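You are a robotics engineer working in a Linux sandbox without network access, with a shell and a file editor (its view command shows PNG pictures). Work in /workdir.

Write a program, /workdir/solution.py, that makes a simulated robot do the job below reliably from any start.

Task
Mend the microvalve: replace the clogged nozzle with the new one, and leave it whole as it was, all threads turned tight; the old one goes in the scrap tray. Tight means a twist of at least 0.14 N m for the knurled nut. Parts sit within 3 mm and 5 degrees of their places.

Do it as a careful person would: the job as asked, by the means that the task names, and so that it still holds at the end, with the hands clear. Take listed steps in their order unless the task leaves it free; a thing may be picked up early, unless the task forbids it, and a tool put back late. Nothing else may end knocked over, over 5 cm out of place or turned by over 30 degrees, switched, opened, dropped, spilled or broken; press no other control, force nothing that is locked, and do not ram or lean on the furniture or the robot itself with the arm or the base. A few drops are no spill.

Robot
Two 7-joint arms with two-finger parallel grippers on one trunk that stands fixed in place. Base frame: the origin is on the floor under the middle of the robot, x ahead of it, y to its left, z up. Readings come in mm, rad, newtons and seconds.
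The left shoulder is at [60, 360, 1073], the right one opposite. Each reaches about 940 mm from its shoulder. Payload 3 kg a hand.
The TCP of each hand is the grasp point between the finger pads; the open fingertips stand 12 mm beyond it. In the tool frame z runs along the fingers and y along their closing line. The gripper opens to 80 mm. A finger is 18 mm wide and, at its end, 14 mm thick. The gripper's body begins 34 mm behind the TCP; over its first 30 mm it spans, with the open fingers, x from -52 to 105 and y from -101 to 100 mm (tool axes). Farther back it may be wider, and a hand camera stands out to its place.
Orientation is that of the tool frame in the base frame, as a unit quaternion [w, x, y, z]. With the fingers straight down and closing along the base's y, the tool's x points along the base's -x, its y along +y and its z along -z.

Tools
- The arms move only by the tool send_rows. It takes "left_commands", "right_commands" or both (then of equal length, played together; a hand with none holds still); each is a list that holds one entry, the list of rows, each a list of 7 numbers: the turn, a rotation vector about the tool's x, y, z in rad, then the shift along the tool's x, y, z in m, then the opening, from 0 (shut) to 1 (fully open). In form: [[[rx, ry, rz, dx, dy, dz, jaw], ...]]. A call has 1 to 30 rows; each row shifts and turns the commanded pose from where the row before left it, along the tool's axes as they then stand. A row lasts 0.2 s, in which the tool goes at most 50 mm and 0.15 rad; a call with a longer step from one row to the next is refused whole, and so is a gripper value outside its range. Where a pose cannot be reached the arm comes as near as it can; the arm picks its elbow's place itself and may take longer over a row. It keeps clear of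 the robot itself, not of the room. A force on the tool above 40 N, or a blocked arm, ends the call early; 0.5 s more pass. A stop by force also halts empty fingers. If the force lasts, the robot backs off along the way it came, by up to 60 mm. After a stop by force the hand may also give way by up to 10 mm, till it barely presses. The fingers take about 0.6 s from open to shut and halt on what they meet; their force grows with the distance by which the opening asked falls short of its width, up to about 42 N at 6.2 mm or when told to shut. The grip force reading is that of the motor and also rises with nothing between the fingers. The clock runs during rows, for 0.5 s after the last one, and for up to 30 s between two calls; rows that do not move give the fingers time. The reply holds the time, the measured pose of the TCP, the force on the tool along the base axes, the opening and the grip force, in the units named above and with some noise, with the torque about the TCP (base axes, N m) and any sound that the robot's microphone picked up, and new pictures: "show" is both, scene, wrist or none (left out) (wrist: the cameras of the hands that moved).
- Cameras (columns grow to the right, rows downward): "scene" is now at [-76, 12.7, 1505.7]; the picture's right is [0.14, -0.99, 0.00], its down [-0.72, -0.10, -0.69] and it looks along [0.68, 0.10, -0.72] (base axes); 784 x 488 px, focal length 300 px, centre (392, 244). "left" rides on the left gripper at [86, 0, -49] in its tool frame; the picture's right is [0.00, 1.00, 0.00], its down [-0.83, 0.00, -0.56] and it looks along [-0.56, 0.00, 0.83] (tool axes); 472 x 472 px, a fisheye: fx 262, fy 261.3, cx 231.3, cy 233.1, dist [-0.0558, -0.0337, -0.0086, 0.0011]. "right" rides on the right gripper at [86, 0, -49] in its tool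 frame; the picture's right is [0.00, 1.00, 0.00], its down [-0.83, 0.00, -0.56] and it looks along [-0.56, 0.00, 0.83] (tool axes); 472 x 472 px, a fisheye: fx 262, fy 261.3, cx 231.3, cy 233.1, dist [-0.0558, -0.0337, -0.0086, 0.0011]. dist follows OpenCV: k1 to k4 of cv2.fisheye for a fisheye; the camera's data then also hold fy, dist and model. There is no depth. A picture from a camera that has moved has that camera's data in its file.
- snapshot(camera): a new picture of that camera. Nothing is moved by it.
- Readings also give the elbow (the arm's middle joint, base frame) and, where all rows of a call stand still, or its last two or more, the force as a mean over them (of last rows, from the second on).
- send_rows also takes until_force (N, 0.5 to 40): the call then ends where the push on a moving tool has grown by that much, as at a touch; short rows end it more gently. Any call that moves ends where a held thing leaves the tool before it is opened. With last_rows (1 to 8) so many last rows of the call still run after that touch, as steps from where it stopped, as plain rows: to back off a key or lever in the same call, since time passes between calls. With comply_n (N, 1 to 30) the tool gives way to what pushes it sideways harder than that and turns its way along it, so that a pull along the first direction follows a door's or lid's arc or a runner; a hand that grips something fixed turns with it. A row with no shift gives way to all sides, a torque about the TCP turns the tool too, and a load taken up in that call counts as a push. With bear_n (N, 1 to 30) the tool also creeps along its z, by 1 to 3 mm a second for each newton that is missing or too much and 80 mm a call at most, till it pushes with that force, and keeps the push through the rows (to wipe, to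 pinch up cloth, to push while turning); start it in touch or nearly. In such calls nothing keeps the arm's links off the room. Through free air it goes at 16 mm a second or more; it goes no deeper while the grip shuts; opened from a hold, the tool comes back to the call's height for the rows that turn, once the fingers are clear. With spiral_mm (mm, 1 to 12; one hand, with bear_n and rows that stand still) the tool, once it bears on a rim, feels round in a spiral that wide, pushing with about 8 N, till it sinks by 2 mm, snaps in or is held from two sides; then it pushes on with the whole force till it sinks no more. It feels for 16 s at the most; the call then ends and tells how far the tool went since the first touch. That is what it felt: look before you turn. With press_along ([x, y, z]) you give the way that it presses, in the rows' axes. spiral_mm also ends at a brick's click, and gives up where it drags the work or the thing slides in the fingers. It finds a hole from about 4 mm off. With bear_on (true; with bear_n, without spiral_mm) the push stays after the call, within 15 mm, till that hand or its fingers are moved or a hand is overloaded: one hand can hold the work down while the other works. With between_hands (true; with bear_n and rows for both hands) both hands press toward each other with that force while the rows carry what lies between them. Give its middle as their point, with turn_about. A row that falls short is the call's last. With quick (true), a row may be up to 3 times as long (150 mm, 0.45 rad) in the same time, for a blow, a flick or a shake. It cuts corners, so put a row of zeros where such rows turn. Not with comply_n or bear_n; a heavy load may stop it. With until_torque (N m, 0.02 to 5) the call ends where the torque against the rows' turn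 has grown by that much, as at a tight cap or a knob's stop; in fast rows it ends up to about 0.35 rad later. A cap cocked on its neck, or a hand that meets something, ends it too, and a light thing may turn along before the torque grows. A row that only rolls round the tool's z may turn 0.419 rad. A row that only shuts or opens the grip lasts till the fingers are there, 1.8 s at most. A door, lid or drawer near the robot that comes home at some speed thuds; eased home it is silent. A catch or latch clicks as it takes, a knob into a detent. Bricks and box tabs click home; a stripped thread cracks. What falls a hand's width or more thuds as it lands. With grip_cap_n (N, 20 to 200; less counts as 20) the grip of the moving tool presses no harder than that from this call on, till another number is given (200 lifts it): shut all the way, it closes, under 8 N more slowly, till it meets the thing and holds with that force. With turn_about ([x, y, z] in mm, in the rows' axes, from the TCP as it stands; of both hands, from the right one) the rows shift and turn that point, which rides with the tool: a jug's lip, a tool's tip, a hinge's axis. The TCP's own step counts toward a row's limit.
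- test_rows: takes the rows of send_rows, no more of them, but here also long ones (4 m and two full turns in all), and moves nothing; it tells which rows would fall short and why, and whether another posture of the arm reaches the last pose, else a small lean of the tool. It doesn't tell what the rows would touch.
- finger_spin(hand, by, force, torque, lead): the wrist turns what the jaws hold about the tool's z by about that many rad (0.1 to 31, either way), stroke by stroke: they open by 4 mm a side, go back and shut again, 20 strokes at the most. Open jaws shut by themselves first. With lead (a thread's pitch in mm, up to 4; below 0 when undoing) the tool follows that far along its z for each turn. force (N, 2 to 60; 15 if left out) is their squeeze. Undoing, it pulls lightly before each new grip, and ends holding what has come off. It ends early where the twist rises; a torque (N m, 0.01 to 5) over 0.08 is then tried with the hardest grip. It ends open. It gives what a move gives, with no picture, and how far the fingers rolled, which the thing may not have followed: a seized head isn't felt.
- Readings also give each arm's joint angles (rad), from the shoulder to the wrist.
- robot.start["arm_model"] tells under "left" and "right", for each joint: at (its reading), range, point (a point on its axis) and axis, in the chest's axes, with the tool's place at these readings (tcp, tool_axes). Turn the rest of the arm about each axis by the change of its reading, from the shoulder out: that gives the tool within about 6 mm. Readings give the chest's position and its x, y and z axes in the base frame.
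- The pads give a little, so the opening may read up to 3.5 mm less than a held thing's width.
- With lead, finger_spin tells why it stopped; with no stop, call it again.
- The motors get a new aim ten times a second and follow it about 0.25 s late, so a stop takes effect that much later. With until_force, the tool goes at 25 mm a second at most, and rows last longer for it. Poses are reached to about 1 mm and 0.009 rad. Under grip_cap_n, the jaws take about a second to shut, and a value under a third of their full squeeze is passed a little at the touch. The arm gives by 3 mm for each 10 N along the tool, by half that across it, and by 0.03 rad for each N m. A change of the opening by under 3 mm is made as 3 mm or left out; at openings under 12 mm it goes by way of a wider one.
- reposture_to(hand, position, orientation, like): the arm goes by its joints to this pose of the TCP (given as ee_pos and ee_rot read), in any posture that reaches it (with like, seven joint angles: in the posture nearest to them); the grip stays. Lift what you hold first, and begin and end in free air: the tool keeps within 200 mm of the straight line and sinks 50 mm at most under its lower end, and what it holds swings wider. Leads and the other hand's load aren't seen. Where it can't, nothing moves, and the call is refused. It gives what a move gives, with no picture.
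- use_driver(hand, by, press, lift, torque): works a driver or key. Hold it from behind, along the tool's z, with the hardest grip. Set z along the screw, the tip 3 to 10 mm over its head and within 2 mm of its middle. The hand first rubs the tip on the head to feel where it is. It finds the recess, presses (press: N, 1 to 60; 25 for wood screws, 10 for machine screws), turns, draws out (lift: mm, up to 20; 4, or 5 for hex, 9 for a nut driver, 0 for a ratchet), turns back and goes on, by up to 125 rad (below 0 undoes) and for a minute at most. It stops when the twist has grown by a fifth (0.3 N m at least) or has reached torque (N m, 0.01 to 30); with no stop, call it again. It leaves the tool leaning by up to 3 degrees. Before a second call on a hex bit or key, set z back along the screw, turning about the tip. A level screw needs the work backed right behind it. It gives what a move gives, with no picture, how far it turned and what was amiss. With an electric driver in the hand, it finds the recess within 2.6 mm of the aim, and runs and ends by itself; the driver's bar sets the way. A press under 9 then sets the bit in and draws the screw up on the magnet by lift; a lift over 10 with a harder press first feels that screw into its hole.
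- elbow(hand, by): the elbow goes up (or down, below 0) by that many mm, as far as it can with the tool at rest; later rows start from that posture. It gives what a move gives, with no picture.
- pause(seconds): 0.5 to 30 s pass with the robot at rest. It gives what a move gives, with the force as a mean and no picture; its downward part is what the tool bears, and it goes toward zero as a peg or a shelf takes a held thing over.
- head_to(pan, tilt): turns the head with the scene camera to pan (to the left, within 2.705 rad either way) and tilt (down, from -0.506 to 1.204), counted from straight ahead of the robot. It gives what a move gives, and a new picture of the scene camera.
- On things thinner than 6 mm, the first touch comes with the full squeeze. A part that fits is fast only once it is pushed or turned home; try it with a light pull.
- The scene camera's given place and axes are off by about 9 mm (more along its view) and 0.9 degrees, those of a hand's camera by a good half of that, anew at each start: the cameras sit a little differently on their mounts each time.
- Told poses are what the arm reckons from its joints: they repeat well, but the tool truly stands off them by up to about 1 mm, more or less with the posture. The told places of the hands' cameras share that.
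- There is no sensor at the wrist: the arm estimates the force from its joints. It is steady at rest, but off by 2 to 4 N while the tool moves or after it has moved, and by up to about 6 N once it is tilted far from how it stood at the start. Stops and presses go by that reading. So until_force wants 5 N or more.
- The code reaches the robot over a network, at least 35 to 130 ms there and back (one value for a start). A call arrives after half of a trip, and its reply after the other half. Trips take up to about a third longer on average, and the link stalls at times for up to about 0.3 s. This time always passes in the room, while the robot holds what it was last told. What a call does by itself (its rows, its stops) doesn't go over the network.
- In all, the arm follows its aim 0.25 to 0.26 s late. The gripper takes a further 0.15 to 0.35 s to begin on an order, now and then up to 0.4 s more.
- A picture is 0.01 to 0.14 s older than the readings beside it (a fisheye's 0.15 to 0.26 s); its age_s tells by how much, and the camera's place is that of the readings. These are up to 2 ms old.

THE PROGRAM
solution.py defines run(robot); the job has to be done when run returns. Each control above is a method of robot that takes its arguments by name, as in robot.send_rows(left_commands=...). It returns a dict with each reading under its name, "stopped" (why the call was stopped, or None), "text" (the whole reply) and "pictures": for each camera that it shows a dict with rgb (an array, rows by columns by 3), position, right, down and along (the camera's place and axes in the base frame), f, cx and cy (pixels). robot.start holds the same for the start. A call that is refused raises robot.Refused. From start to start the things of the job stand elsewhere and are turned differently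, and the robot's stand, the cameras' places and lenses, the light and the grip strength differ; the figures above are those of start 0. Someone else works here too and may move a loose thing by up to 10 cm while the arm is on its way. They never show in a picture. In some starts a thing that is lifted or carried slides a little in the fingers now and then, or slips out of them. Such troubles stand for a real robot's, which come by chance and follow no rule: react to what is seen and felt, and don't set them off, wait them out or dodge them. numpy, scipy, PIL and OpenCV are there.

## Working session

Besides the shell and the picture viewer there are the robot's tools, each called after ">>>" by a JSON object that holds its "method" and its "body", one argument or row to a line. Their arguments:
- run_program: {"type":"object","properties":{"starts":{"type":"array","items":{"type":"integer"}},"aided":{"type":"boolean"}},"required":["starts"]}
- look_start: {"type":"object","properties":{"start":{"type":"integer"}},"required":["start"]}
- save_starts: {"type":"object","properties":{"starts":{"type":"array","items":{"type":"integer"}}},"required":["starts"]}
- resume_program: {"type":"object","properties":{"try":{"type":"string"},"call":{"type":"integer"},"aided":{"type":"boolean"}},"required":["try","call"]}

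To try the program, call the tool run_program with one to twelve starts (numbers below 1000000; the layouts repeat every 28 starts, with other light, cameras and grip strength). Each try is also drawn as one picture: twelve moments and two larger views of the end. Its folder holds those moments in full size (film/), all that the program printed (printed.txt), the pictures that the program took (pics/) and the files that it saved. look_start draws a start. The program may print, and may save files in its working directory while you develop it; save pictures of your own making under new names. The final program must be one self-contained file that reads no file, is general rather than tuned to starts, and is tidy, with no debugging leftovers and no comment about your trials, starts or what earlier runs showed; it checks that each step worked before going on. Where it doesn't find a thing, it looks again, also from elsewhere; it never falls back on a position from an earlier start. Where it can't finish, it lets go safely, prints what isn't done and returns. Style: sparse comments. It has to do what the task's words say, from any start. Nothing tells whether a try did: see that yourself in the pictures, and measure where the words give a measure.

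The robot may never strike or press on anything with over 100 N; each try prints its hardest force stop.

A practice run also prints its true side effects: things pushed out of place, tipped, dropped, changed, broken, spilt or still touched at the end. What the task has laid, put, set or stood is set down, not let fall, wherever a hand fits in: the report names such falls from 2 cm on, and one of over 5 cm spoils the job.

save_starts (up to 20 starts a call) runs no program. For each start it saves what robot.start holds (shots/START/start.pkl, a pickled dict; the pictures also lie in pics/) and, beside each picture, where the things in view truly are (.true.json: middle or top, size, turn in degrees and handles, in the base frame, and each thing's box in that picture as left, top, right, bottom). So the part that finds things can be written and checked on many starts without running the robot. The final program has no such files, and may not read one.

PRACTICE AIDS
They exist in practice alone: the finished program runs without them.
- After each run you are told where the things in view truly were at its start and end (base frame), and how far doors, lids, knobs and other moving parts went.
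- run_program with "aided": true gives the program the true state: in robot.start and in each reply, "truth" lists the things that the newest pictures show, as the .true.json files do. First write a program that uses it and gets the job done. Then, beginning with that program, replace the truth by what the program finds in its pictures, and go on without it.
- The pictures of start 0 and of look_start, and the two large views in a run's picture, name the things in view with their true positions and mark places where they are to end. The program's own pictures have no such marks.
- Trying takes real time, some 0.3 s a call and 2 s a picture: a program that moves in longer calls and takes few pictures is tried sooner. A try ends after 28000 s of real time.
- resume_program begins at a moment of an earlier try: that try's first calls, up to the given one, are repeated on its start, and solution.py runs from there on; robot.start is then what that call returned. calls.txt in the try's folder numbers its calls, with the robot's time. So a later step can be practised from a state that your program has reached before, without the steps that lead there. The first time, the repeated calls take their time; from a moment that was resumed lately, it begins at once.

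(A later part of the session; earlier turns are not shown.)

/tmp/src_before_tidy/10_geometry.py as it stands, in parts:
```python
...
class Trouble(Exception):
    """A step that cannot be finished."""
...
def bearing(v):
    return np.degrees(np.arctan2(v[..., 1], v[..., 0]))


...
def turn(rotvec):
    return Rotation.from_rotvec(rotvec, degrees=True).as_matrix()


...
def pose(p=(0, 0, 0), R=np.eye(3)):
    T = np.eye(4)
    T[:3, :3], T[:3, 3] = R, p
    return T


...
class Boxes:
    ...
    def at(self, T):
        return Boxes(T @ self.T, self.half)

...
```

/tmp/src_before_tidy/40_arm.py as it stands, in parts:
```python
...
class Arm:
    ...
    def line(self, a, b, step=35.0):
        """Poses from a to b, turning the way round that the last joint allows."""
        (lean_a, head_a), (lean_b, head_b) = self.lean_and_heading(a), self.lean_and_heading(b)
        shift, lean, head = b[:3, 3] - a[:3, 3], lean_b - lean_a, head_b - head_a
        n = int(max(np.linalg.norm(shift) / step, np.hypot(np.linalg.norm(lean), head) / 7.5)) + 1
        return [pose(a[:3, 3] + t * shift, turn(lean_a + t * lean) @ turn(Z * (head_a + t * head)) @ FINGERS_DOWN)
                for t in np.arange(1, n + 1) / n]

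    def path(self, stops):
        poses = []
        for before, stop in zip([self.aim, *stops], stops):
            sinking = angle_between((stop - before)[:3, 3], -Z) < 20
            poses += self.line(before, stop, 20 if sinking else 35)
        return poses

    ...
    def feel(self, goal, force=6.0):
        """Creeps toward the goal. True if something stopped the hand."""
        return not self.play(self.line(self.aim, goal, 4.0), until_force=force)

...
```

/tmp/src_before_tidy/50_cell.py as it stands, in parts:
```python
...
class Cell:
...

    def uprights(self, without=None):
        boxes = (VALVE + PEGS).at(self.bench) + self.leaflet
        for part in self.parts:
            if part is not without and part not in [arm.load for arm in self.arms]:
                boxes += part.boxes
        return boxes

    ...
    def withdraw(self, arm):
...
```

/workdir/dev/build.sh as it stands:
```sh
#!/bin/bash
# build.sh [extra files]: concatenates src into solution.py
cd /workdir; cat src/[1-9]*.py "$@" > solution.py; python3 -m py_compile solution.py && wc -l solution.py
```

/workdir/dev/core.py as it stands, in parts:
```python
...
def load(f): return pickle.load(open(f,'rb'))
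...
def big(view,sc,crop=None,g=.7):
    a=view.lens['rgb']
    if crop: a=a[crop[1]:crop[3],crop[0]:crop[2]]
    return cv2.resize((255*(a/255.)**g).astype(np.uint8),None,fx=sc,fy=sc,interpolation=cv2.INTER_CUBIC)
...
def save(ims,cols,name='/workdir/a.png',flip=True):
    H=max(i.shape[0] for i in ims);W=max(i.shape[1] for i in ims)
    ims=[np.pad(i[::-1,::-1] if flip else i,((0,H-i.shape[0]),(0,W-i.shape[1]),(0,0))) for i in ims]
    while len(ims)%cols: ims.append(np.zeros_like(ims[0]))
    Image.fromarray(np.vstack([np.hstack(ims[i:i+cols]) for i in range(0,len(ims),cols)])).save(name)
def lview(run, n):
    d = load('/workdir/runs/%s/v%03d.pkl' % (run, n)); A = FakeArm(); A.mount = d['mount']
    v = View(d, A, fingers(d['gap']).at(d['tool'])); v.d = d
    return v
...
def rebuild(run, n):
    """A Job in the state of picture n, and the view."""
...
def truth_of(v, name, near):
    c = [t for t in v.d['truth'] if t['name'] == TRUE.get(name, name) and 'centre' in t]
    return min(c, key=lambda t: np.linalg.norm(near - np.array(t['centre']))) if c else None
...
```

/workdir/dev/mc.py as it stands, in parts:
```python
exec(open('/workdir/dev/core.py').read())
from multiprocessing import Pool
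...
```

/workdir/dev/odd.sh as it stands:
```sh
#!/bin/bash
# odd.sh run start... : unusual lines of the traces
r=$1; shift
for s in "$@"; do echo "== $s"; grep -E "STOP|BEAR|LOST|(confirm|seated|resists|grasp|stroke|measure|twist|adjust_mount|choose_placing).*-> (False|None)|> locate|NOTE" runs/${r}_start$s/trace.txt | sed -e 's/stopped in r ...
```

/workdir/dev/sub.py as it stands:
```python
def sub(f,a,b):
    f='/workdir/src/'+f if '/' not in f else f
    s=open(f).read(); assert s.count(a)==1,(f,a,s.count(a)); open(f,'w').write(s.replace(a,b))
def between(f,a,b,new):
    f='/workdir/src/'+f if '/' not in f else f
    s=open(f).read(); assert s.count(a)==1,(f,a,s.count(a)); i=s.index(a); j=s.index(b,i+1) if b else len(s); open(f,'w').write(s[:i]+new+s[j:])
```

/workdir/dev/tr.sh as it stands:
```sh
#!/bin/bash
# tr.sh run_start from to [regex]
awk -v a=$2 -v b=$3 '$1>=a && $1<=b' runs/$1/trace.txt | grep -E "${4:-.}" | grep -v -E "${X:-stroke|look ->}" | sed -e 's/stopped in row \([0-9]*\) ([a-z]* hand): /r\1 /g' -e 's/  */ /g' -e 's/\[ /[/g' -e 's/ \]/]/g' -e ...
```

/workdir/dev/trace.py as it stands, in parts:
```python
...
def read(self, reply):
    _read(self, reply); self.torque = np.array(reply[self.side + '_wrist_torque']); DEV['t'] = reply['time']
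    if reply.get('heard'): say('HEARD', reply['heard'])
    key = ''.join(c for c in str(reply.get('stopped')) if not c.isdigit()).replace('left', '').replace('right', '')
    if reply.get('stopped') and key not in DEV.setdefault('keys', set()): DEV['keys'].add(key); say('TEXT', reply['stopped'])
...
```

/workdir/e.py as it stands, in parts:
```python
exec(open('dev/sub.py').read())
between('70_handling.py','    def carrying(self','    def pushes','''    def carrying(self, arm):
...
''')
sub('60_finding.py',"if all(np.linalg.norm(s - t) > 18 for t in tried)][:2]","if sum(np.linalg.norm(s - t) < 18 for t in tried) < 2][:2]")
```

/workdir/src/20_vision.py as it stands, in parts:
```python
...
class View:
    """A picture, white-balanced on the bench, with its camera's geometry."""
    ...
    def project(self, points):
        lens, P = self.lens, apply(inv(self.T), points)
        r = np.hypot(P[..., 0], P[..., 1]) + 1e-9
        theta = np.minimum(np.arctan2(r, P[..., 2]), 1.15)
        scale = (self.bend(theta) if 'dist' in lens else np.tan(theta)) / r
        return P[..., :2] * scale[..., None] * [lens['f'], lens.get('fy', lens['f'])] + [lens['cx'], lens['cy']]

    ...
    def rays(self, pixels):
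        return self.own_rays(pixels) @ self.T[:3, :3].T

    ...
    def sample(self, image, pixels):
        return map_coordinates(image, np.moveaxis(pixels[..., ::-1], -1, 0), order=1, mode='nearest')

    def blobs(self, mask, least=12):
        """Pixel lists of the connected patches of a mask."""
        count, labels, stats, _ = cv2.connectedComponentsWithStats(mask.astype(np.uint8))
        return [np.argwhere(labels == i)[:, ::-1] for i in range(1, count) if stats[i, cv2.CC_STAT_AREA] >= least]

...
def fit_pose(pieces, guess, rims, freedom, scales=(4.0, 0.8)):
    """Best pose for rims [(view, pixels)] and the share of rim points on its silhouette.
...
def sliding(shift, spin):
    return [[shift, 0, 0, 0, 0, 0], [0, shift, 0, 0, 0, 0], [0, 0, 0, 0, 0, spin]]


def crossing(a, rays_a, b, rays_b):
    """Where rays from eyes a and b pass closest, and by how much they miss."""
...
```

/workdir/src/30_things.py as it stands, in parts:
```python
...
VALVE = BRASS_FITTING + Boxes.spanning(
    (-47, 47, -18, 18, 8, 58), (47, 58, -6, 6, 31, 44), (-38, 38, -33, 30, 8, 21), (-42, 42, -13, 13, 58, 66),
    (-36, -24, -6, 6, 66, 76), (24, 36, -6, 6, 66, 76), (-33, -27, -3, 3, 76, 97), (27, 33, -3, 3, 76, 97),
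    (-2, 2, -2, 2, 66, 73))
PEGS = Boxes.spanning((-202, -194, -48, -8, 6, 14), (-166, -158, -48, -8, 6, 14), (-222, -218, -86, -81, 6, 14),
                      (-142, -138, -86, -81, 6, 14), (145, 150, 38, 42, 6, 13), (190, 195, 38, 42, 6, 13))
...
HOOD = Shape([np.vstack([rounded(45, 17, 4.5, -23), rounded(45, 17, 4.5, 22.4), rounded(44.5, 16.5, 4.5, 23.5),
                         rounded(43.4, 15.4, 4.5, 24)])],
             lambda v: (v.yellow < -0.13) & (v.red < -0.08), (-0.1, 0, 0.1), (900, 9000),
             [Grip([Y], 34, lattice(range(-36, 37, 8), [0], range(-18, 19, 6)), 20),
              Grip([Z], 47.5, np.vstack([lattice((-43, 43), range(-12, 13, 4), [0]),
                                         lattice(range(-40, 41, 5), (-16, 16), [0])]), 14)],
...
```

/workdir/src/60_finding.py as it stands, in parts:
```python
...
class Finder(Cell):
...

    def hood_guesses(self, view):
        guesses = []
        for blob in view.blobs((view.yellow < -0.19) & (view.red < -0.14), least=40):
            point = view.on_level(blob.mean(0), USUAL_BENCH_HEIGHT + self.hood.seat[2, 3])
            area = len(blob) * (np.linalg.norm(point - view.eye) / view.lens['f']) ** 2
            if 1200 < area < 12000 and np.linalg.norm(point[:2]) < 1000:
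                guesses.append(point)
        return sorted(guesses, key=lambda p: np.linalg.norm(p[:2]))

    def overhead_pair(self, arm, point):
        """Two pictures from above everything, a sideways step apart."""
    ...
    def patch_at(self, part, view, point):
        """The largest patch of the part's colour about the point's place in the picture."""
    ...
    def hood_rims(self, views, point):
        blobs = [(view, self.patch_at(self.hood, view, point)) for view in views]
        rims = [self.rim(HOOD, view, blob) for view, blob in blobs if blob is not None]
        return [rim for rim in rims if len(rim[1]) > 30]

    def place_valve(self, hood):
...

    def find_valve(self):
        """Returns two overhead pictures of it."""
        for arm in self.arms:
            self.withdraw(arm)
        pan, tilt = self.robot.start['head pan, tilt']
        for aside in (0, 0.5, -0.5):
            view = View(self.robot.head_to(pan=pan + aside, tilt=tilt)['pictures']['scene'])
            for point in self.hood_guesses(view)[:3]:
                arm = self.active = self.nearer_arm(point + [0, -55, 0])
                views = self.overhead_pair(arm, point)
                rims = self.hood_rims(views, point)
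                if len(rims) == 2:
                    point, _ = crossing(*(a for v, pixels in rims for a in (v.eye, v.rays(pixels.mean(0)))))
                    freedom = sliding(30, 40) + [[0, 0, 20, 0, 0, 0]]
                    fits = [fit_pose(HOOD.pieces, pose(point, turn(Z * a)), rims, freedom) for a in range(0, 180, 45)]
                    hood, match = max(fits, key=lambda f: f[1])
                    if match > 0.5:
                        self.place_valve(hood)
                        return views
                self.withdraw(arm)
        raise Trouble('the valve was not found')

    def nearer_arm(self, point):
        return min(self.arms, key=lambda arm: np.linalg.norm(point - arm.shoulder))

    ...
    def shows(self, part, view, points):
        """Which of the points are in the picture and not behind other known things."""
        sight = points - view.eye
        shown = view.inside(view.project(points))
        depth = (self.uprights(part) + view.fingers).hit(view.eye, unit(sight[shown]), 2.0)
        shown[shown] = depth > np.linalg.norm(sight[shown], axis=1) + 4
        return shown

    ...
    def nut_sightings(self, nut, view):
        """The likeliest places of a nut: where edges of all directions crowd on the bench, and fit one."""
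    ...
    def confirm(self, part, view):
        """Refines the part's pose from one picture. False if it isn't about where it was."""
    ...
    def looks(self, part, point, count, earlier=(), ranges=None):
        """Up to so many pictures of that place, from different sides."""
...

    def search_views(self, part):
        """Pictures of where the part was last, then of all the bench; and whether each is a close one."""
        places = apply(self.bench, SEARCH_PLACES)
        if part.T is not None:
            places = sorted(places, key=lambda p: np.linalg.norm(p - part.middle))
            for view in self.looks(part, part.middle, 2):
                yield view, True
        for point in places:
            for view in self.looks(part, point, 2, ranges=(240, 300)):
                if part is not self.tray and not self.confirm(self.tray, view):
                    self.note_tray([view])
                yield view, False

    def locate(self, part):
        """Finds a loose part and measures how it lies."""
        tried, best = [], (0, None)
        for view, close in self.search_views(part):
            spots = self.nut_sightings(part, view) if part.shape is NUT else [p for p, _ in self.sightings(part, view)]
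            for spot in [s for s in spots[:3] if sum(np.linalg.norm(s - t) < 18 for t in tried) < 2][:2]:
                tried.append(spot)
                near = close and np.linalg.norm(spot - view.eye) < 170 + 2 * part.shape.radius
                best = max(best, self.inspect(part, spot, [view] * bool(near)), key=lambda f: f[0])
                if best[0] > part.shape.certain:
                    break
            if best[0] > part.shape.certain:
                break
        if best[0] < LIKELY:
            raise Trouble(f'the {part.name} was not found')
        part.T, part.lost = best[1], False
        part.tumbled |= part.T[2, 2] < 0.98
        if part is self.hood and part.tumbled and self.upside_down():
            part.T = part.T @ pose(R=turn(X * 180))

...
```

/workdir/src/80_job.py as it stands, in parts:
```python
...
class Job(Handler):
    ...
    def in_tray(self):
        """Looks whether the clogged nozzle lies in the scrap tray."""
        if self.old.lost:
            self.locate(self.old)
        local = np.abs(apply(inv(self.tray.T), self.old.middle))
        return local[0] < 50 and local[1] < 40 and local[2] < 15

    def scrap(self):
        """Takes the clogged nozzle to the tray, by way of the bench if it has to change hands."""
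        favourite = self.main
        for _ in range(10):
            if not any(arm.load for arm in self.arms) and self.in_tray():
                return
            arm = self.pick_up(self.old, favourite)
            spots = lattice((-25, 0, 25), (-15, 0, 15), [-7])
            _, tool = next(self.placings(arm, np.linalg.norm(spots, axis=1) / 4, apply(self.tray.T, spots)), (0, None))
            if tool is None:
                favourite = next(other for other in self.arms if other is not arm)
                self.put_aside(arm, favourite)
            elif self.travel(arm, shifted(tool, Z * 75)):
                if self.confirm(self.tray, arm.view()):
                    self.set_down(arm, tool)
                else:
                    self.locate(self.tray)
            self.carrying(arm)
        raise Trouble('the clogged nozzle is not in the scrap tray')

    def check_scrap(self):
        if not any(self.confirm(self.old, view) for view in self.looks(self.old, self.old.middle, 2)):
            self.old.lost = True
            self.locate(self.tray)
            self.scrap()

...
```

```bash
cd /workdir && cat > /tmp/t1.py <<'E'
exec(open('dev/core.py').read())
run='044_start429'
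ims=[]
true=np.array([569,-91,730.])
for n in [7,8,9,13,15,16,17,23,30,44,51,83,87,90,94]:
    J,A,v=rebuild(run,n); nut=J.nuts[1]
    t=truth_of(v,'hood',true); J.hood.T=pose([535,-101,744],turn(Z*-38))
    px=v.project(true); d=np.linalg.norm(true-v.eye)
    sh=J.shows(nut,v,true[None]+Z*1)[0]
    s=J.nut_sightings(nut,v) if sh and d<380 and n>8 else []
    print(n,t and (t['centre'],t['yaw']),'d%.0f'%d,'shown',sh,[round(np.linalg.norm((p-true)[:2])) for p in s][:8])
    if sh and len(ims)<8 and n>8:
        x,y=px.astype(int); x=np.clip(x,50,421); y=np.clip(y,50,421)
        im=big(v,3,(x-50,y-50,x+50,y+50)); cv2.putText(im,str(n),(5,20),0,.7,(255,255,0),2); ims.append(im)
save(ims,4,flip=False)
E
python3 /tmp/t1.py
```

```text
7 ([547.0, -90.0, 744.0], -45.0) d136 shown True []
8 ([547.0, -90.0, 744.0], -45.0) d338 shown False []
9 ([535.0, -101.0, 744.0], -38.0) d110 shown True [0, 159, 335, 117, 110]
13 ([535.0, -101.0, 744.0], -38.0) d172 shown True [1, 241, 134, 100, 125, 86, 118, 73]
15 ([535.0, -101.0, 744.0], -38.0) d173 shown True [205, 1, 233, 105, 116]
16 ([535.0, -101.0, 744.0], -38.0) d157 shown True [7, 4, 138, 219, 115, 76, 117, 189]
17 ([535.0, -101.0, 744.0], -38.0) d126 shown False []
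23 ([535.0, -101.0, 744.0], -38.0) d247 shown True [4, 174, 215, 105, 118]
30 ([535.0, -101.0, 744.0], -38.0) d252 shown True [2, 214, 119, 125, 220]
44 ([535.0, -101.0, 744.0], -38.0) d238 shown True [6, 243, 179, 304]
51 ([535.0, -101.0, 744.0], -38.0) d284 shown True [5, 215, 116, 277, 179]
83 ([535.0, -101.0, 744.0], -38.0) d273 shown True [1, 172, 193, 276, 216, 46, 113, 255]
87 ([535.0, -101.0, 744.0], -38.0) d136 shown True [1, 232, 220, 118]
90 ([535.0, -101.0, 744.0], -38.0) d254 shown False []
94 ([535.0, -101.0, 744.0], -38.0) d145 shown False []
```

View /workdir/a.png

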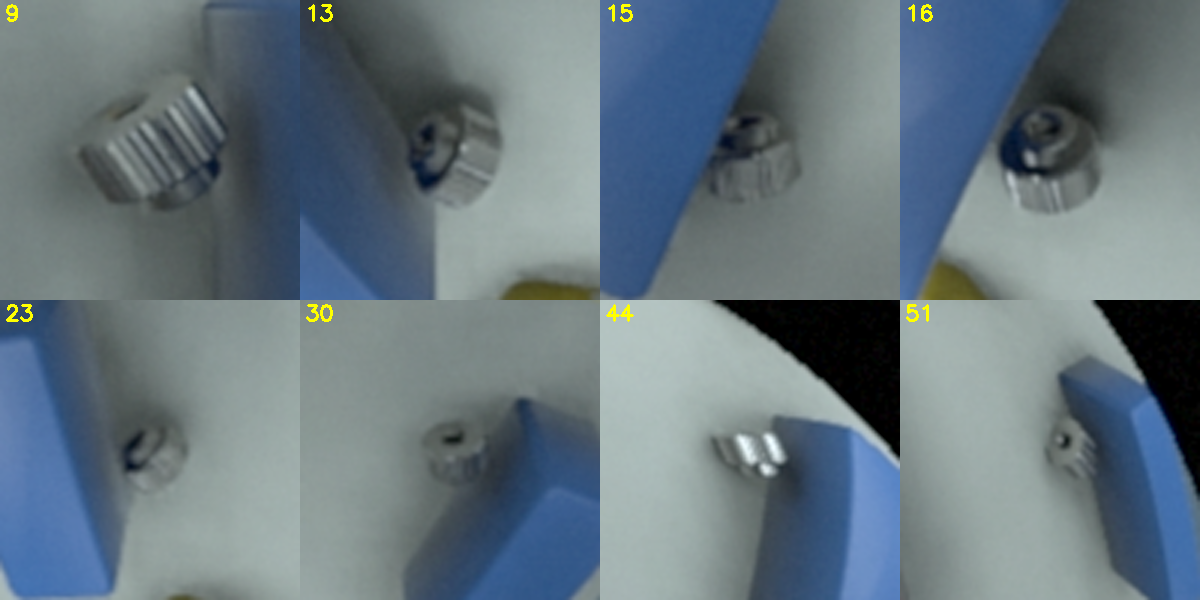

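```bash
cd /workdir && python3 - <<'E'
exec(open('dev/sub.py').read())
sub('50_cell.py', '''    def uprights(self, without=None):
        boxes = (VALVE + PEGS).at(self.bench) + self.leaflet
        for part in self.parts:
            if part is not without and part not in [arm.load for arm in self.arms]:
''', '''    def held(self, part):
        return any(arm.load is part for arm in self.arms)

    def uprights(self, without=None):
        boxes = (VALVE + PEGS).at(self.bench) + self.leaflet
        for part in self.parts:
            if part is not without and not self.held(part):
''')
sub('60_finding.py', '''    def search_views(self, part):
''', '''    def still_there(self, part):
        return any(self.confirm(part, view) for view in self.looks(part, part.middle, 2))

    def search_views(self, part):
''')
sub('60_finding.py', '''                yield view, True
        for point in places:
''', '''                yield view, True
        for other in (self.hood, self.plate):  # they may have been shifted, and hide it
            if not (other.fitted or other.lost or self.held(other) or self.still_there(other)):
                self.locate(other)
        for point in places:
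''')
sub('60_finding.py', '''        tried, best = [], (0, None)
        for view, close''', '''        tried, best, part.lost = [], (0, None), True
        for view, close''')
sub('80_job.py', '''        if not any(self.confirm(self.old, view) for view in self.looks(self.old, self.old.middle, 2)):
''', '''        if not self.still_there(self.old):
''')
sub('80_job.py', '''            if not any(arm.load for arm in self.arms) and self.in_tray():''', '''            if not self.held(self.old) and self.in_tray():''')
sub('40_arm.py', '''self.line(self.aim, goal, 4.0), until_force''', '''self.line(self.aim, goal, 3.0), until_force''')
E
awk '$2>320 && $2<328' runs/044_start429/calls.txt
python3 dev/mkresume.py 044_start429 8 'n = job.nuts[1]; n.T = job.bench @ pose((-56, -105, 7)); n.lost, n.tumbled, n.fitted = True, True, False; job.park(n); job.put_on(n); job.screw_on(n)'
```

```text
109 320.8 s send_rows
110 321.9 s send_rows
111 322.9 s test_rows
112 323.1 s test_rows
113 324.9 s send_rows
114 325.9 s send_rows
115 326.2 s test_rows
1999 solution.py
```

>>> {"method": "resume_program", "body": {
  "try": "044_start429",
  "call": 114,
  "aided": true
}}

```text
start 429: the program ran to its end; ended at 710 s after 179 calls; force stops 0; side effects: none; picture: runs/045_start429/film.png
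truly, at the start (base frame, mm): nozzle middle [859.0, -46.0, 734.0], turned 27.0 degrees; nozzle hood middle [660.0, 9.0, 802.0], turned -45.0 degrees; scrap top [680.0, -170.0, 724.0], turned -168.0 degrees; leaflet middle [776.0, 251.0, 853.0], turned -31.0 degrees; scrap tray middle [680.0, -170.0, 731.0], turned -168.0 degrees
truly, at the end (base frame, mm): nozzle middle [859.0, -46.0, 734.0], turned 27.0 degrees; heater plate middle [660.0, 9.0, 800.0], turned -46.0 degrees; nozzle hood middle [535.0, -101.0, 744.0], turned -39.0 degrees; knurled nut middle [744.0, -260.0, 727.0], turned 70.0 degrees; knurled nut middle [681.0, -12.0, 812.0], turned 152.0 degrees; clogged nozzle middle [660.0, 9.0, 800.0], turned -45.0 degrees; scrap top [680.0, -170.0, 724.0], turned -168.0 degrees; scrap tray middle [680.0, -170.0, 731.0], turned -168.0 degrees; leaflet middle [776.0, 251.0, 853.0], turned -31.0 degrees
truly, parts that move: door lever turns from 0 (shut) to 40 (open) degrees: -0 at the start, -0 to -0 on the way, -0 at the end
```

```bash
cd /workdir && N=50 W=170 dev/tr.sh 045_start429 0 2000
```

```text
 327 > locate nut
 336 measure nut (v1,v2) [7.1 -134.7 10.3] -> (0,None) m0.00
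 340 measure nut (v1,v2,v3) [7.1 -134.7 10.3] -> (0,None) m0.00
 344 measure nut (v1,v2,v3,v4) [7.1 -134.7 10.3] -> (0,None) m0.00
 348 measure nut (v1,v5) [-81.4 -5.3 9.8] -> (0,None) m0.00
 357 measure nut (v1,v5,v6) [-81.4 -5.3 9.8] -> (0.1,<[-81. 1.7 9.8] y21 t50@21>) m0.12
 362 measure nut (v1,v5,v6,v7) [-81.4 -5.3 9.8] -> (0.1,<[-84. 8.7 9.8] y1 t50@1>) m0.10 err[37.2 165.1 -0.2] dyaw-8 tt90
 377 measure nut (v9,v10) [168.6 90.5 10.3] -> (0,None) m0.00
 382 measure nut (v9,v10,v11) [168.6 90.5 10.3] -> (0.1,<[167. 86.7 7.] y33 t0@0>) m0.12 err[94.8 211.6 0.] dyaw-22 tt0
 391 measure nut (v12,v13) [-112.4 32.8 10.3] -> (0,None) m0.00
 396 measure nut (v12,v13,v14) [-112.4 32.8 10.3] -> (0.1,<[-110.9 43.8 15.8] y81 t50@81>) m0.12 err[43.1 208.9 5.8] dyaw12 tt90
 400 confirm hood v15 -> False <[-10.1 -150.2 23.] y0 t0@-67> err[11. 10.5 -1.] dyaw-7 tt0
 405 confirm hood v16 -> False <[-10.1 -150.2 23.] y0 t0@-67> err[11. 10.5 -1.] dyaw-7 tt0
 405 > locate hood
 412 measure hood (v17,v18) [-13.3 -157.6 19.2] -> (0.8,<[-10.2 -165.2 23.] y7 t0@7>) m0.81 err[0.3 -0. -1.] dyaw-0 tt0
 415 confirm scrap tray v19 -> True <[143.2 -111. 11.] y57 t0@57> err[2. -1.2 -0.] dyaw0 tt0
 426 measure nut (v20,v21) [7.4 -135.4 10.3] -> (0,None) m0.00
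 430 measure nut (v20,v21,v22) [7.4 -135.4 10.3] -> (0.5,<[6.2 -135.2 10.3] y41 t90@41>) m0.51 err[-0.9 -0.4 0.2] dyaw-28 tt90
 430 > put_on nut
 430 choose_grasp -> (140.6,R,<[4.6 -126.8 15.9] h101 p-10> open36 grip14 hold[7.5 0. 7.]) 
 445 confirm nut v23 -> False <[6.2 -135.2 10.3] y41 t90@41> err[-175.9 168.6 3.2] dyaw-14 tt0
 450 feel <[4.6 -126.8 15.9] h101 p-10> 7 -> False <[4.7 -126.8 15.9] h101 p-10> j31 gap35.9 
 453 grasp grip14 -> True <[4.6 -126.4 16.4] h101 p-10> j31 gap13.7 
 455 > put_aside R
 455 choose_grasp -> (62.7,R,<[-124. -166.5 16.4] h-150 p25> open35 grip20 hold[-3.7 0. 8.6]) 
 455 choose_grasp -> (68.8,R,<[276.3 -73. 16.6] h150 p30> open36 grip20 hold[-2.8 -0. 9.1]) 
 455 choose_grasp -> (63.4,R,<[-188.2 -163.2 16.4] h-105 p25> open35 grip20 hold[-3.7 0. 8.6]) 
 455 choose_grasp -> (60.8,R,<[211.8 -36.8 16.4] h105 p25> open35 grip20 hold[-3.7 -0. 8.6]) 
 455 choose_grasp -> (62.6,R,<[-113.5 -164. 16.6] h120 p-45> open35 grip20 hold[0.5 0. 9.4]) 
 455 choose_grasp -> (59.7,R,<[266.5 -76.1 16.6] h60 p30> open34 grip20 hold[-2.9 -0. 9.]) 
 455 choose_grasp -> (61.5,R,<[216.8 -191.8 16.6] h165 p30> open35 grip20 hold[-2.9 -0. 9.]) 
 455 choose_grasp -> (61.7,R,<[-196.8 -168.2 16.4] h165 p-50> open35 grip20 hold[-0.2 0. 9.3]) 
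 455 choose_grasp -> (62.4,R,<[-244. -166.5 16.4] h-150 p25> open35 grip20 hold[-3.7 0. 8.6]) 
 455 choose_grasp -> (60.8,R,<[211.8 -36.8 16.4] h105 p25> open35 grip20 hold[-3.7 -0. 8.6]) 
 455 > set_down R <[-134.5 -162.3 16.4] h120 p-10>
 470 TEXT r10 Fl changed by as much as was asked; the commanded pose now lies on the row's line, as far along as the tool got
 470 feel <[-134.5 -162.3 8.4] h120 p-10> 6 -> True <[-134.4 -162. 16.1] h120 p-10> j27 gap13.7 r10 the force on the t 
 473 > locate nut
 481 measure nut (v24,v25) [-130.5 -169.9 10.3] -> (0,None) m0.00
 489 measure nut (v24,v25,v26) [-130.5 -169.9 10.3] -> (0.5,<[-130.1 -170.1 10.3] y29 t90@29>) m0.53 err[0.1 -0.7 0.2] dyaw-30 tt90
 489 choose_grasp -> (62.6,R,<[-124. -166.7 16.4] h-151 p25> open35 grip20 hold[-3.7 0. 8.6]) 
 493 confirm nut v27 -> True <[-128.1 -170.6 10.3] y29 t90@29> err[1.1 -2.4 0.2] dyaw-30 tt90
 497 feel <[-122. -167.2 16.4] h-151 p25> 7 -> False <[-122.6 -167.2 16.2] h-151 p25> j26 gap34.7 
 500 grasp grip20 -> True <[-122.6 -167.3 16.3] h-151 p25> j26 gap20.3 
 502 > put_aside R
 502 choose_grasp -> (0.1,R,<[-110. -170. 15.5] h120 p-0> open34 grip20 hold[0. 0. 8.5]) 
 502 > set_down R <[-114.1 -170. 16.2] h180 p-50>
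 509 feel <[-114.1 -170. 8.2] h180 p-50> 6 -> True <[-114.4 -169.9 17.4] h-180 p-50> j48 gap20.3 r10 the force on the t 
 512 > locate nut
 522 measure nut (v28,v29) [-111.4 -170.3 7.] -> (0,None) m0.00
```

```bash
cd /workdir && dev/build.sh dev/trace.py
```

```text
1980 solution.py
```

>>> {"method": "run_program", "body": {
  "starts": [420,426,427,428,430,433,434,435,436,438,439,442],
  "aided": true
}}

```text
start 420: the program ran to its end; ended at 860 s after 350 calls; force stops 0; side effects: none; picture: runs/046_start420/film.png
truly, at the start (base frame, mm): nozzle middle [753.0, 30.0, 734.0], turned -81.0 degrees; nozzle hood middle [624.0, 186.0, 802.0], turned -45.0 degrees; scrap top [639.0, 12.0, 724.0], turned 57.0 degrees; leaflet middle [837.0, 326.0, 853.0], turned -47.0 degrees; scrap tray middle [639.0, 12.0, 731.0], turned 57.0 degrees
truly, at the end (base frame, mm): nozzle hood middle [624.0, 186.0, 802.0], turned -45.0 degrees; clogged nozzle middle [640.0, 12.0, 738.0], turned -60.0 degrees; scrap top [639.0, 12.0, 724.0], turned 57.0 degrees
real 1191 s, 31 pictures

start 426: the program ran to its end; ended at 838 s after 344 calls; force stops 0; side effects: none; picture: runs/046_start426/film.png
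truly, at the start (base frame, mm): nozzle middle [797.0, -152.0, 734.0], turned -69.0 degrees; nozzle hood middle [660.0, 80.0, 802.0], turned -45.0 degrees; scrap top [662.0, -81.0, 724.0], turned -110.0 degrees; leaflet middle [854.0, 220.0, 853.0], turned -41.0 degrees; scrap tray middle [662.0, -81.0, 731.0], turned -110.0 degrees
truly, at the end (base frame, mm): nozzle middle [660.0, 80.0, 800.0], turned 14.0 degrees; nozzle hood middle [660.0, 80.0, 802.0], turned -45.0 degrees; clogged nozzle middle [663.0, -83.0, 738.0], turned -60.0 degrees; scrap top [662.0, -81.0, 724.0], turned -110.0 degrees
real 1241 s, 29 pictures

start 427: the program ran to its end; ended at 840 s after 348 calls; force stops 0; side effects: none; picture: runs/046_start427/film.png
truly, at the start (base frame, mm): nozzle middle [872.0, -193.0, 734.0], turned -121.0 degrees; nozzle hood middle [660.0, 9.0, 802.0], turned -45.0 degrees; scrap top [753.0, -179.0, 724.0], turned -32.0 degrees; leaflet middle [807.0, 242.0, 853.0], turned -61.0 degrees; scrap tray middle [753.0, -179.0, 731.0], turned -32.0 degrees
truly, at the end (base frame, mm): nozzle middle [660.0, 10.0, 800.0], turned -45.0 degrees; nozzle hood middle [660.0, 9.0, 802.0], turned -44.0 degrees; clogged nozzle middle [755.0, -179.0, 738.0], turned -60.0 degrees; scrap top [753.0, -179.0, 724.0], turned -32.0 degrees
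truly, parts that move: door lever turns from 0 (shut) to 40 (open) degrees: -0 at the start, -0 to -0 on the way, -0 at the end
real 1211 s, 30 pictures

start 428: the program ran to its end; ended at 801 s after 333 calls; force stops 0; side effects: none; picture: runs/046_start428/film.png
truly, at the start (base frame, mm): nozzle middle [480.0, -137.0, 734.0], turned -73.0 degrees; nozzle hood middle [523.0, 140.0, 802.0], turned -90.0 degrees; scrap top [388.0, -61.0, 724.0], turned 168.0 degrees; leaflet middle [775.0, 112.0, 853.0], turned -96.0 degrees; scrap tray middle [388.0, -61.0, 731.0], turned 168.0 degrees
truly, at the end (base frame, mm): nozzle hood middle [523.0, 140.0, 802.0], turned -90.0 degrees; clogged nozzle middle [387.0, -61.0, 738.0], turned -120.0 degrees; scrap top [388.0, -61.0, 724.0], turned 168.0 degrees
real 1144 s, 27 pictures

start 430: the program ran to its end; ended at 115 s after 57 calls; force stops 0; side effects: none; picture: runs/046_start430/film.png
truly, at the start (base frame, mm): nozzle middle [765.0, 91.0, 734.0], turned -83.0 degrees; nozzle hood middle [660.0, 80.0, 802.0], turned -45.0 degrees; scrap top [672.0, -97.0, 724.0], turned -34.0 degrees; leaflet middle [811.0, 313.0, 853.0], turned -52.0 degrees; scrap tray middle [672.0, -97.0, 731.0], turned -34.0 degrees
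truly, at the end (base frame, mm): nozzle middle [765.0, 91.0, 734.0], turned -83.0 degrees; nozzle hood middle [660.0, 80.0, 802.0], turned -45.0 degrees; scrap top [672.0, -97.0, 724.0], turned -34.0 degrees
truly, parts that move: door lever turns from 0 (shut) to 40 (open) degrees: -0 at the start, -0 to -0 on the way, -0 at the end
Stopped: the valve was not found. Not done: find the things, take the hood off, take the first nut off, take the second nut off, take the heater plate off, scrap the clogged nozzle, seat the new nozzle, put the heater plate back, screw the second nut on tight, screw the first nut on tight, snap the hood on, check the scrap tray
real 121 s, 18 pictures

start 433: the program ran to its end; ended at 822 s after 334 calls; force stops 0; side effects: none; picture: runs/046_start433/film.png
truly, at the start (base frame, mm): nozzle middle [731.0, -88.0, 734.0], turned 126.0 degrees; nozzle hood middle [660.0, 9.0, 802.0], turned -45.0 degrees; scrap top [609.0, -156.0, 724.0], turned -30.0 degrees; leaflet middle [796.0, 195.0, 853.0], turned -45.0 degrees; scrap tray middle [609.0, -156.0, 731.0], turned -30.0 degrees
truly, at the end (base frame, mm): nozzle hood middle [660.0, 9.0, 802.0], turned -45.0 degrees; clogged nozzle middle [611.0, -158.0, 738.0], turned -60.0 degrees; scrap top [609.0, -156.0, 724.0], turned -30.0 degrees
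truly, parts that move: door lever turns from 0 (shut) to 40 (open) degrees: -0 at the start, -0 to -0 on the way, -0 at the end
real 1136 s, 27 pictures

start 434: the program ran to its end; ended at 887 s after 359 calls; force stops 0; side effects: none; picture: runs/046_start434/film.png
truly, at the start (base frame, mm): nozzle middle [599.0, 233.0, 740.0], turned -77.0 degrees; nozzle hood middle [695.0, 115.0, 802.0], turned -45.0 degrees; scrap top [657.0, -78.0, 724.0], turned -53.0 degrees; leaflet middle [803.0, 335.0, 853.0], turned -53.0 degrees; scrap tray middle [657.0, -78.0, 731.0], turned -53.0 degrees
truly, at the end (base frame, mm): nozzle hood middle [695.0, 115.0, 802.0], turned -45.0 degrees; clogged nozzle middle [658.0, -78.0, 738.0], turned -60.0 degrees; scrap top [657.0, -78.0, 724.0], turned -53.0 degrees
real 1213 s, 31 pictures

start 435: the program ran to its end; ended at 852 s after 335 calls; force stops 0; side effects: none; picture: runs/046_start435/film.png
truly, at the start (base frame, mm): nozzle middle [550.0, -124.0, 734.0], turned 62.0 degrees; nozzle hood middle [660.0, 9.0, 802.0], turned -45.0 degrees; scrap top [692.0, -149.0, 724.0], turned -13.0 degrees; scrap tray middle [692.0, -149.0, 731.0], turned -13.0 degrees; leaflet middle [862.0, 130.0, 853.0], turned -55.0 degrees
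truly, at the end (base frame, mm): nozzle middle [660.0, 10.0, 800.0], turned 135.0 degrees; nozzle hood middle [660.0, 9.0, 802.0], turned -45.0 degrees; clogged nozzle middle [695.0, -150.0, 738.0], turned -60.0 degrees; scrap top [692.0, -149.0, 724.0], turned -13.0 degrees
truly, parts that move: door lever turns from 0 (shut) to 40 (open) degrees: -0 at the start, -0 to -0 on the way, -0 at the end
real 1209 s, 27 pictures

start 436: the program ran to its end; ended at 847 s after 339 calls; force stops 0; side effects: none; picture: runs/046_start436/film.png
truly, at the start (base frame, mm): nozzle middle [746.0, 12.0, 740.0], turned 171.0 degrees; nozzle hood middle [589.0, 80.0, 802.0], turned -45.0 degrees; scrap top [560.0, -80.0, 724.0], turned -29.0 degrees; leaflet middle [712.0, 311.0, 853.0], turned -48.0 degrees; scrap tray middle [560.0, -80.0, 731.0], turned -29.0 degrees
truly, at the end (base frame, mm): nozzle middle [589.0, 80.0, 800.0], turned -105.0 degrees; nozzle hood middle [589.0, 80.0, 802.0], turned -45.0 degrees; clogged nozzle middle [561.0, -81.0, 738.0], turned -60.0 degrees; scrap top [560.0, -80.0, 724.0], turned -29.0 degrees
real 1199 s, 29 pictures

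start 438: the program ran to its end; ended at 847 s after 342 calls; force stops 0; side effects: none; picture: runs/046_start438/film.png
truly, at the start (base frame, mm): nozzle middle [745.0, 165.0, 734.0], turned -9.0 degrees; nozzle hood middle [660.0, 80.0, 802.0], turned -45.0 degrees; scrap top [703.0, -68.0, 724.0], turned -158.0 degrees; leaflet middle [853.0, 280.0, 853.0], turned -36.0 degrees; scrap tray middle [703.0, -68.0, 731.0], turned -158.0 degrees
truly, at the end (base frame, mm): nozzle hood middle [660.0, 80.0, 802.0], turned -45.0 degrees; clogged nozzle middle [704.0, -71.0, 738.0], turned -60.0 degrees; scrap top [703.0, -68.0, 724.0], turned -158.0 degrees
real 1188 s, 29 pictures

start 439: the program ran to its end; ended at 897 s after 376 calls; force stops 0; side effects: none; picture: runs/046_start439/film.png
truly, at the start (base frame, mm): nozzle middle [740.0, 71.0, 734.0], turned 55.0 degrees; nozzle hood middle [660.0, 9.0, 802.0], turned -45.0 degrees; scrap top [691.0, -154.0, 724.0], turned 110.0 degrees; scrap tray middle [691.0, -154.0, 731.0], turned 110.0 degrees
truly, at the end (base frame, mm): nozzle middle [660.0, 10.0, 800.0], turned 74.0 degrees; nozzle hood middle [660.0, 9.0, 802.0], turned -45.0 degrees; clogged nozzle middle [692.0, -155.0, 738.0], turned -60.0 degrees; scrap top [691.0, -154.0, 724.0], turned 110.0 degrees
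truly, parts that move: door lever turns from 0 (shut) to 40 (open) degrees: -0 at the start, -0 to -0 on the way, -0 at the end
real 1257 s, 34 pictures

start 442: the program ran to its end; ended at 841 s after 339 calls; force stops 0; side effects: none; picture: runs/046_start442/film.png
truly, at the start (base frame, mm): nozzle middle [608.0, -39.0, 734.0], turned 6.0 degrees; nozzle hood middle [523.0, 40.0, 802.0], turned -90.0 degrees; scrap top [435.0, -155.0, 724.0], turned -124.0 degrees; scrap tray middle [435.0, -155.0, 731.0], turned -124.0 degrees; leaflet middle [769.0, -2.0, 853.0], turned -91.0 degrees
truly, at the end (base frame, mm): nozzle middle [523.0, 40.0, 800.0], turned 30.0 degrees; nozzle hood middle [523.0, 40.0, 802.0], turned -90.0 degrees; clogged nozzle middle [436.0, -155.0, 738.0], turned -105.0 degrees; scrap top [435.0, -155.0, 724.0], turned -124.0 degrees
real 1220 s, 28 pictures
```

```bash
cd /workdir && head -20 runs/046_start430/trace.txt | cut -c1-150; ls runs/046_start430/pics | head -30; cat > /tmp/t2.py <<'E'
exec(open('dev/core.py').read())
run='046_start430'
ims=[]
for n in (1,2,3):
    v=lview(run,n); t=truth_of(v,'hood',np.zeros(3)); px=v.project(np.array(t['centre']))
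    print(n,t,px,[ (k,round(float(v.sample(getattr(v,k),px[None])[0]),2)) for k in ('red','yellow','level')], v.lens['rgb'].reshape(-1,3).mean(0))
    ims.append(big(v,1,g=1)); ims.append(np.dstack([HOOD.colour(v)*255]*3).astype(np.uint8))
save(ims[:4],4,flip=False)
E
python3 /tmp/t2.py
```

```text
    0  > withdraw L
    3  > withdraw R
    8   untwist <[ 339.8 -440.1 1123.2] h-0 p-0> -> None NOTE twist 1
   15  > withdraw L
   21   untwist <[ 339.8  439.9 1123.2] h-0 p-0> -> None NOTE twist 1
   27  > withdraw L
   38  > withdraw L
   50  > withdraw L
   61  > withdraw L
   67   untwist <[ 339.8  439.9 1123.2] h-0 p-0> -> None NOTE twist 1
   72  > withdraw L
   85  > withdraw L
   94  > withdraw L
  105  > withdraw L
  110  NOTE Traceback (most recent call last):
  File "solution.py", line 1966, in g
    try: f()
         ~^^
  File "solution.py", line 1200, in survey
    views = self.find_valve()
000_left.json
000_left.png
000_right.json
000_right.png
000_scene.json
000_scene.png
005_scene.json
005_scene.png
007_left.json
007_left.png
010_left.json
010_left.png
015_left.json
015_left.png
018_left.json
018_left.png
022_left.json
022_left.png
025_left.json
025_left.png
027_scene.json
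027_scene.png
029_left.json
029_left.png
032_left.json
032_left.png
036_left.json
036_left.png
038_left.json
038_left.png
1 {'name': 'nozzle hood', 'centre': [660.0, 80.0, 802.0], 'size': [90.0, 34.0, 48.0], 'yaw': -45.0, 'tilt': 0, 'foot_top_z': [778.0, 826.0]} [150.26 170.31] [('red', -0.19), ('yellow', -0.25), ('level', 0.7)] [101.32 102.69 100.08]
2 {'name': 'nozzle hood', 'centre': [660.0, 80.0, 802.0], 'size': [90.0, 34.0, 48.0], 'yaw': -45.0, 'tilt': 0, 'foot_top_z': [778.0, 826.0]} [267.46 167.27] [('red', -0.19), ('yellow', -0.26), ('level', 0.61)] [ 99.99 102.14  99.79]
3 {'name': 'nozzle hood', 'centre': [660.0, 80.0, 802.0], 'size': [90.0, 34.0, 48.0], 'yaw': -45.0, 'tilt': 0, 'foot_top_z': [778.0, 826.0]} [98.44 48.9 ] [('red', -0.12), ('yellow', -0.2), ('level', 0.96)] [94.36 94.62 91.69]
```

View /workdir/a.png

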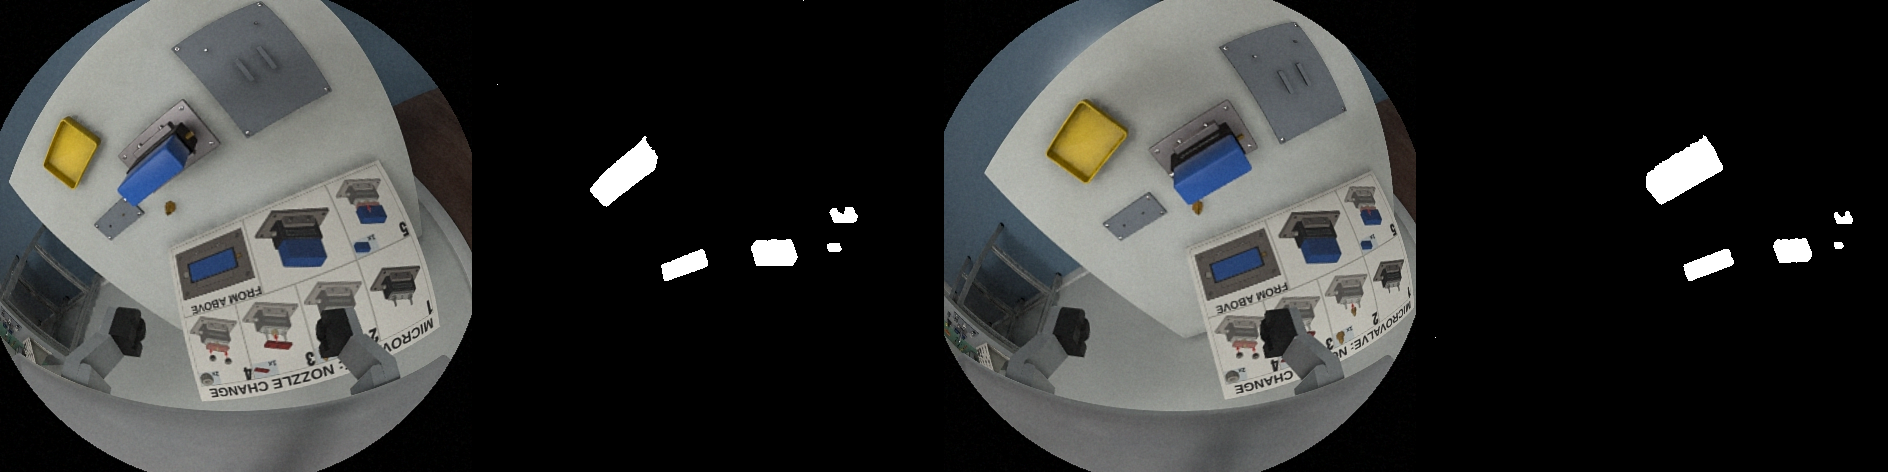

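```bash
cd /workdir && cat > /tmp/t2.py <<'E'
exec(open('dev/core.py').read())
import json
run='046_start430'
J=Job(FakeRobot)
for k,ns in ((5,(1,2)),(27,(7,8))):
    d=json.load(open('runs/%s/pics/%03d_scene.json'%(run,k))); d['rgb']=np.array(Image.open('runs/%s/pics/%03d_scene.png'%(run,k)).convert('RGB'))
    G=J.hood_guesses(View(d)); print(G)
    views=[lview(run,n) for n in ns]; point=G[0]
    rims=J.hood_rims(views,point); print([len(r[1]) for r in rims],[None if J.patch_at(J.hood,v,point) is None else len(J.patch_at(J.hood,v,point)) for v in views])
    if len(rims)==2:
        point, miss = crossing(*(a for v, pixels in rims for a in (v.eye, v.rays(pixels.mean(0))))); print(point,miss)
        for a in range(0,180,45):
            T,m=fit_pose(HOOD.pieces, pose(point, turn(Z * a)), rims, sliding(30, 40) + [[0, 0, 20, 0, 0, 0]]); print(T[:3,3],bearing(T[:3,0]),m)
E
python3 /tmp/t2.py; grep -h "find_valve" runs/04[0-6]*/trace.txt | wc -l
```

```text
[array([707.38, 114.72, 802.  ]), array([857.92, 211.3 , 802.  ]), array([829.05, 359.19, 802.  ])]
[126] [None, 2761]
[array([697.05, 118.91, 802.  ]), array([846.1 , 216.26, 802.  ]), array([813.34, 357.41, 802.  ])]
[131] [None, 2735]
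61
```

```bash
cd /workdir && python3 - <<'E'
exec(open('dev/sub.py').read())
sub('60_finding.py', '''    def hood_guesses(self, view):
        guesses = []
        for blob in view.blobs((view.yellow < -0.19) & (view.red < -0.14), least=40):
''', '''    def hood_guesses(self, view, mask):
        guesses = []
        for blob in view.blobs(mask, least=40):
''')
between('60_finding.py', '''    def find_valve(self):''', '''    def nearer_arm''', '''    def fit_hood(self, views):
        """The pose of the fitted hood in two overhead pictures, or None."""
        fits, freedom = [(None, 0.5)], sliding(30, 40) + [[0, 0, 20, 0, 0, 0]]
        for guess in self.hood_guesses(views[0], HOOD.colour(views[0]))[:4]:
            rims = self.hood_rims(views, guess)
            if len(rims) == 2:
                point, _ = crossing(*(a for v, pixels in rims for a in (v.eye, v.rays(pixels.mean(0)))))
                fits += [fit_pose(HOOD.pieces, pose(point, turn(Z * a)), rims, freedom) for a in range(0, 180, 45)]
        return max(fits, key=lambda f: f[1])[0]

    def find_valve(self):
        """Returns two overhead pictures of it."""
        for arm in self.arms:
            self.withdraw(arm)
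        pan, tilt = self.robot.start['head pan, tilt']
        for aside in (0, 0.5, -0.5):
            view = View(self.robot.head_to(pan=pan + aside, tilt=tilt)['pictures']['scene'])
            for point in self.hood_guesses(view, (view.yellow < -0.19) & (view.red < -0.14))[:3]:
                arm = self.active = self.nearer_arm(point + [0, -55, 0])
                views = self.overhead_pair(arm, point)
                hood = self.fit_hood(views)
                if hood is not None:
                    self.place_valve(hood)
                    return views
                self.withdraw(arm)
        raise Trouble('the valve was not found')

''')
E
cat > /tmp/t3.py <<'E'
exec(open('dev/core.py').read())
import json,time,os
J=Job(FakeRobot); freedom=sliding(30, 40) + [[0, 0, 20, 0, 0, 0]]
runs=sorted(r for r in glob.glob('runs/0[34]*') if os.path.exists(r+'/v002.pkl'))
out=[]
for r in runs[int(sys.argv[1])::2]:
    run=r[5:]
    try: views=[lview(run,n) for n in (1,2)]
    except Exception: continue
    if views[0].d['bench'] is not None: continue
    t=truth_of(views[0],'hood',np.zeros(3))
    if not t: continue
    c=np.array(t['centre']); good=[0]; bad=[0]; rank=-1
    for i,g in enumerate(J.hood_guesses(views[0],HOOD.colour(views[0]))[:4]):
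        rims=J.hood_rims(views,g)
        if len(rims)<2: continue
        point,_=crossing(*(a for v, pixels in rims for a in (v.eye, v.rays(pixels.mean(0)))))
        T,m=max([fit_pose(HOOD.pieces, pose(point, turn(Z * a)), rims, freedom) for a in range(0, 180, 45)],key=lambda f:f[1])
        if np.linalg.norm(T[:3,3]-c)<30: good.append(m); rank=i
        else: bad.append(m)
    sc=sorted(glob.glob(r+'/pics/*_scene.json'))[1]; d=json.load(open(sc)); d['rgb']=np.array(Image.open(sc[:-4]+'png').convert('RGB')); v=View(d)
    G=J.hood_guesses(v,(v.yellow < -0.19) & (v.red < -0.14))
    print(run,round(max(good),2),round(max(bad),2),rank,round(np.linalg.norm(G[0]-c)) if G else -1,flush=True)
E
(OMP_NUM_THREADS=1 python3 /tmp/t3.py 0 > /tmp/o0 2>&1 & OMP_NUM_THREADS=1 python3 /tmp/t3.py 1 > /tmp/o1 2>&1; wait); cat /tmp/o0 /tmp/o1 > /tmp/o; wc -l /tmp/o; sort -k2 -n /tmp/o | head -6; echo; sort -k3 -n -r /tmp/o | head -5; echo; sort -k5 -n -r /tmp/o | head -8; awk '{print $4}' /tmp/o | sort | uniq -c
```

```text
108 /tmp/o
044_start446 0.65 0.29 0 17
041_start383 0.68 0.28 0 23
037_start327 0.7 0.3 0 17
030_start133 0.71 0.46 0 23
036_start314 0.71 0.36 0 22
040_start337 0.72 0.32 0 5

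033_start303 0.76 0.53 0 14
036_start316 0.87 0.52 0 20
030_start220 0.91 0.52 0 4
037_start332 0.85 0.5 0 10
033_start304 0.89 0.5 0 4

046_start430 0.76 0.42 0 59
030_start222 0.82 0.29 0 44
030_start215 0.82 0.3 0 43
037_start329 0.81 0.39 0 42
040_start336 0.9 0.31 0 36
044_start421 0.72 0.31 0 35
042_start395 0.87 0.31 0 35
033_start310 0.8 0.42 0 34
    108 0
```

```bash
cd /workdir && python3 - <<'E'
exec(open('dev/sub.py').read())
sub('60_finding.py', '[(None, 0.5)], sliding', '[(None, 0.57)], sliding')
E
dev/build.sh dev/trace.py; N=8 W=150 dev/odd.sh 046 434 439 435 | grep -v untwist; grep -h "adjust_mount" runs/046_start4*/trace.txt | awk 'NR%2==0' | sed 's/.*err/err/' | head -12
```

```text
1985 solution.py
== 434
 387 > locate new nozzle
 462 STOP <[-210.2 -168.6 39.5] h-15 p-0> j54 gap0.0 f[ 0. -0.2 -0.3] r4 the held thing left 
 463 > locate nut
== 439
 368 > locate new nozzle
 408 > locate new nozzle
 482 STOP <[-15.8 -57.4 129.8] h160 p-0> j47 gap0.0 f[ 0.3 0.6 -0.3] r9 the held thing left thud
 483 > locate nut
== 435
 380 > locate new nozzle
err[ 0.3 -0.1 -0. ] dyaw-0 truetilt0
err[-0.9 -0.4 -0.2] dyaw0 truetilt0
err[-1.1  0.1  1. ] dyaw0 truetilt0
err[-0.3  0.2 -0. ] dyaw0 truetilt0
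err[-0.6  0.4  0.2] dyaw0 truetilt0
err[-0.   0.3 -0.3] dyaw0 truetilt0
err[0.1 0.1 0.7] dyaw0 truetilt0
err[ 0.8 -1.8 -0. ] dyaw-0 truetilt0
err[-0.8 -0.6 -0.2] dyaw-0 truetilt0
err[ 0.4 -0.5  0.7] dyaw-0 truetilt0
err[ 0.5 -0.3 -0.2] dyaw-0 truetilt0
```

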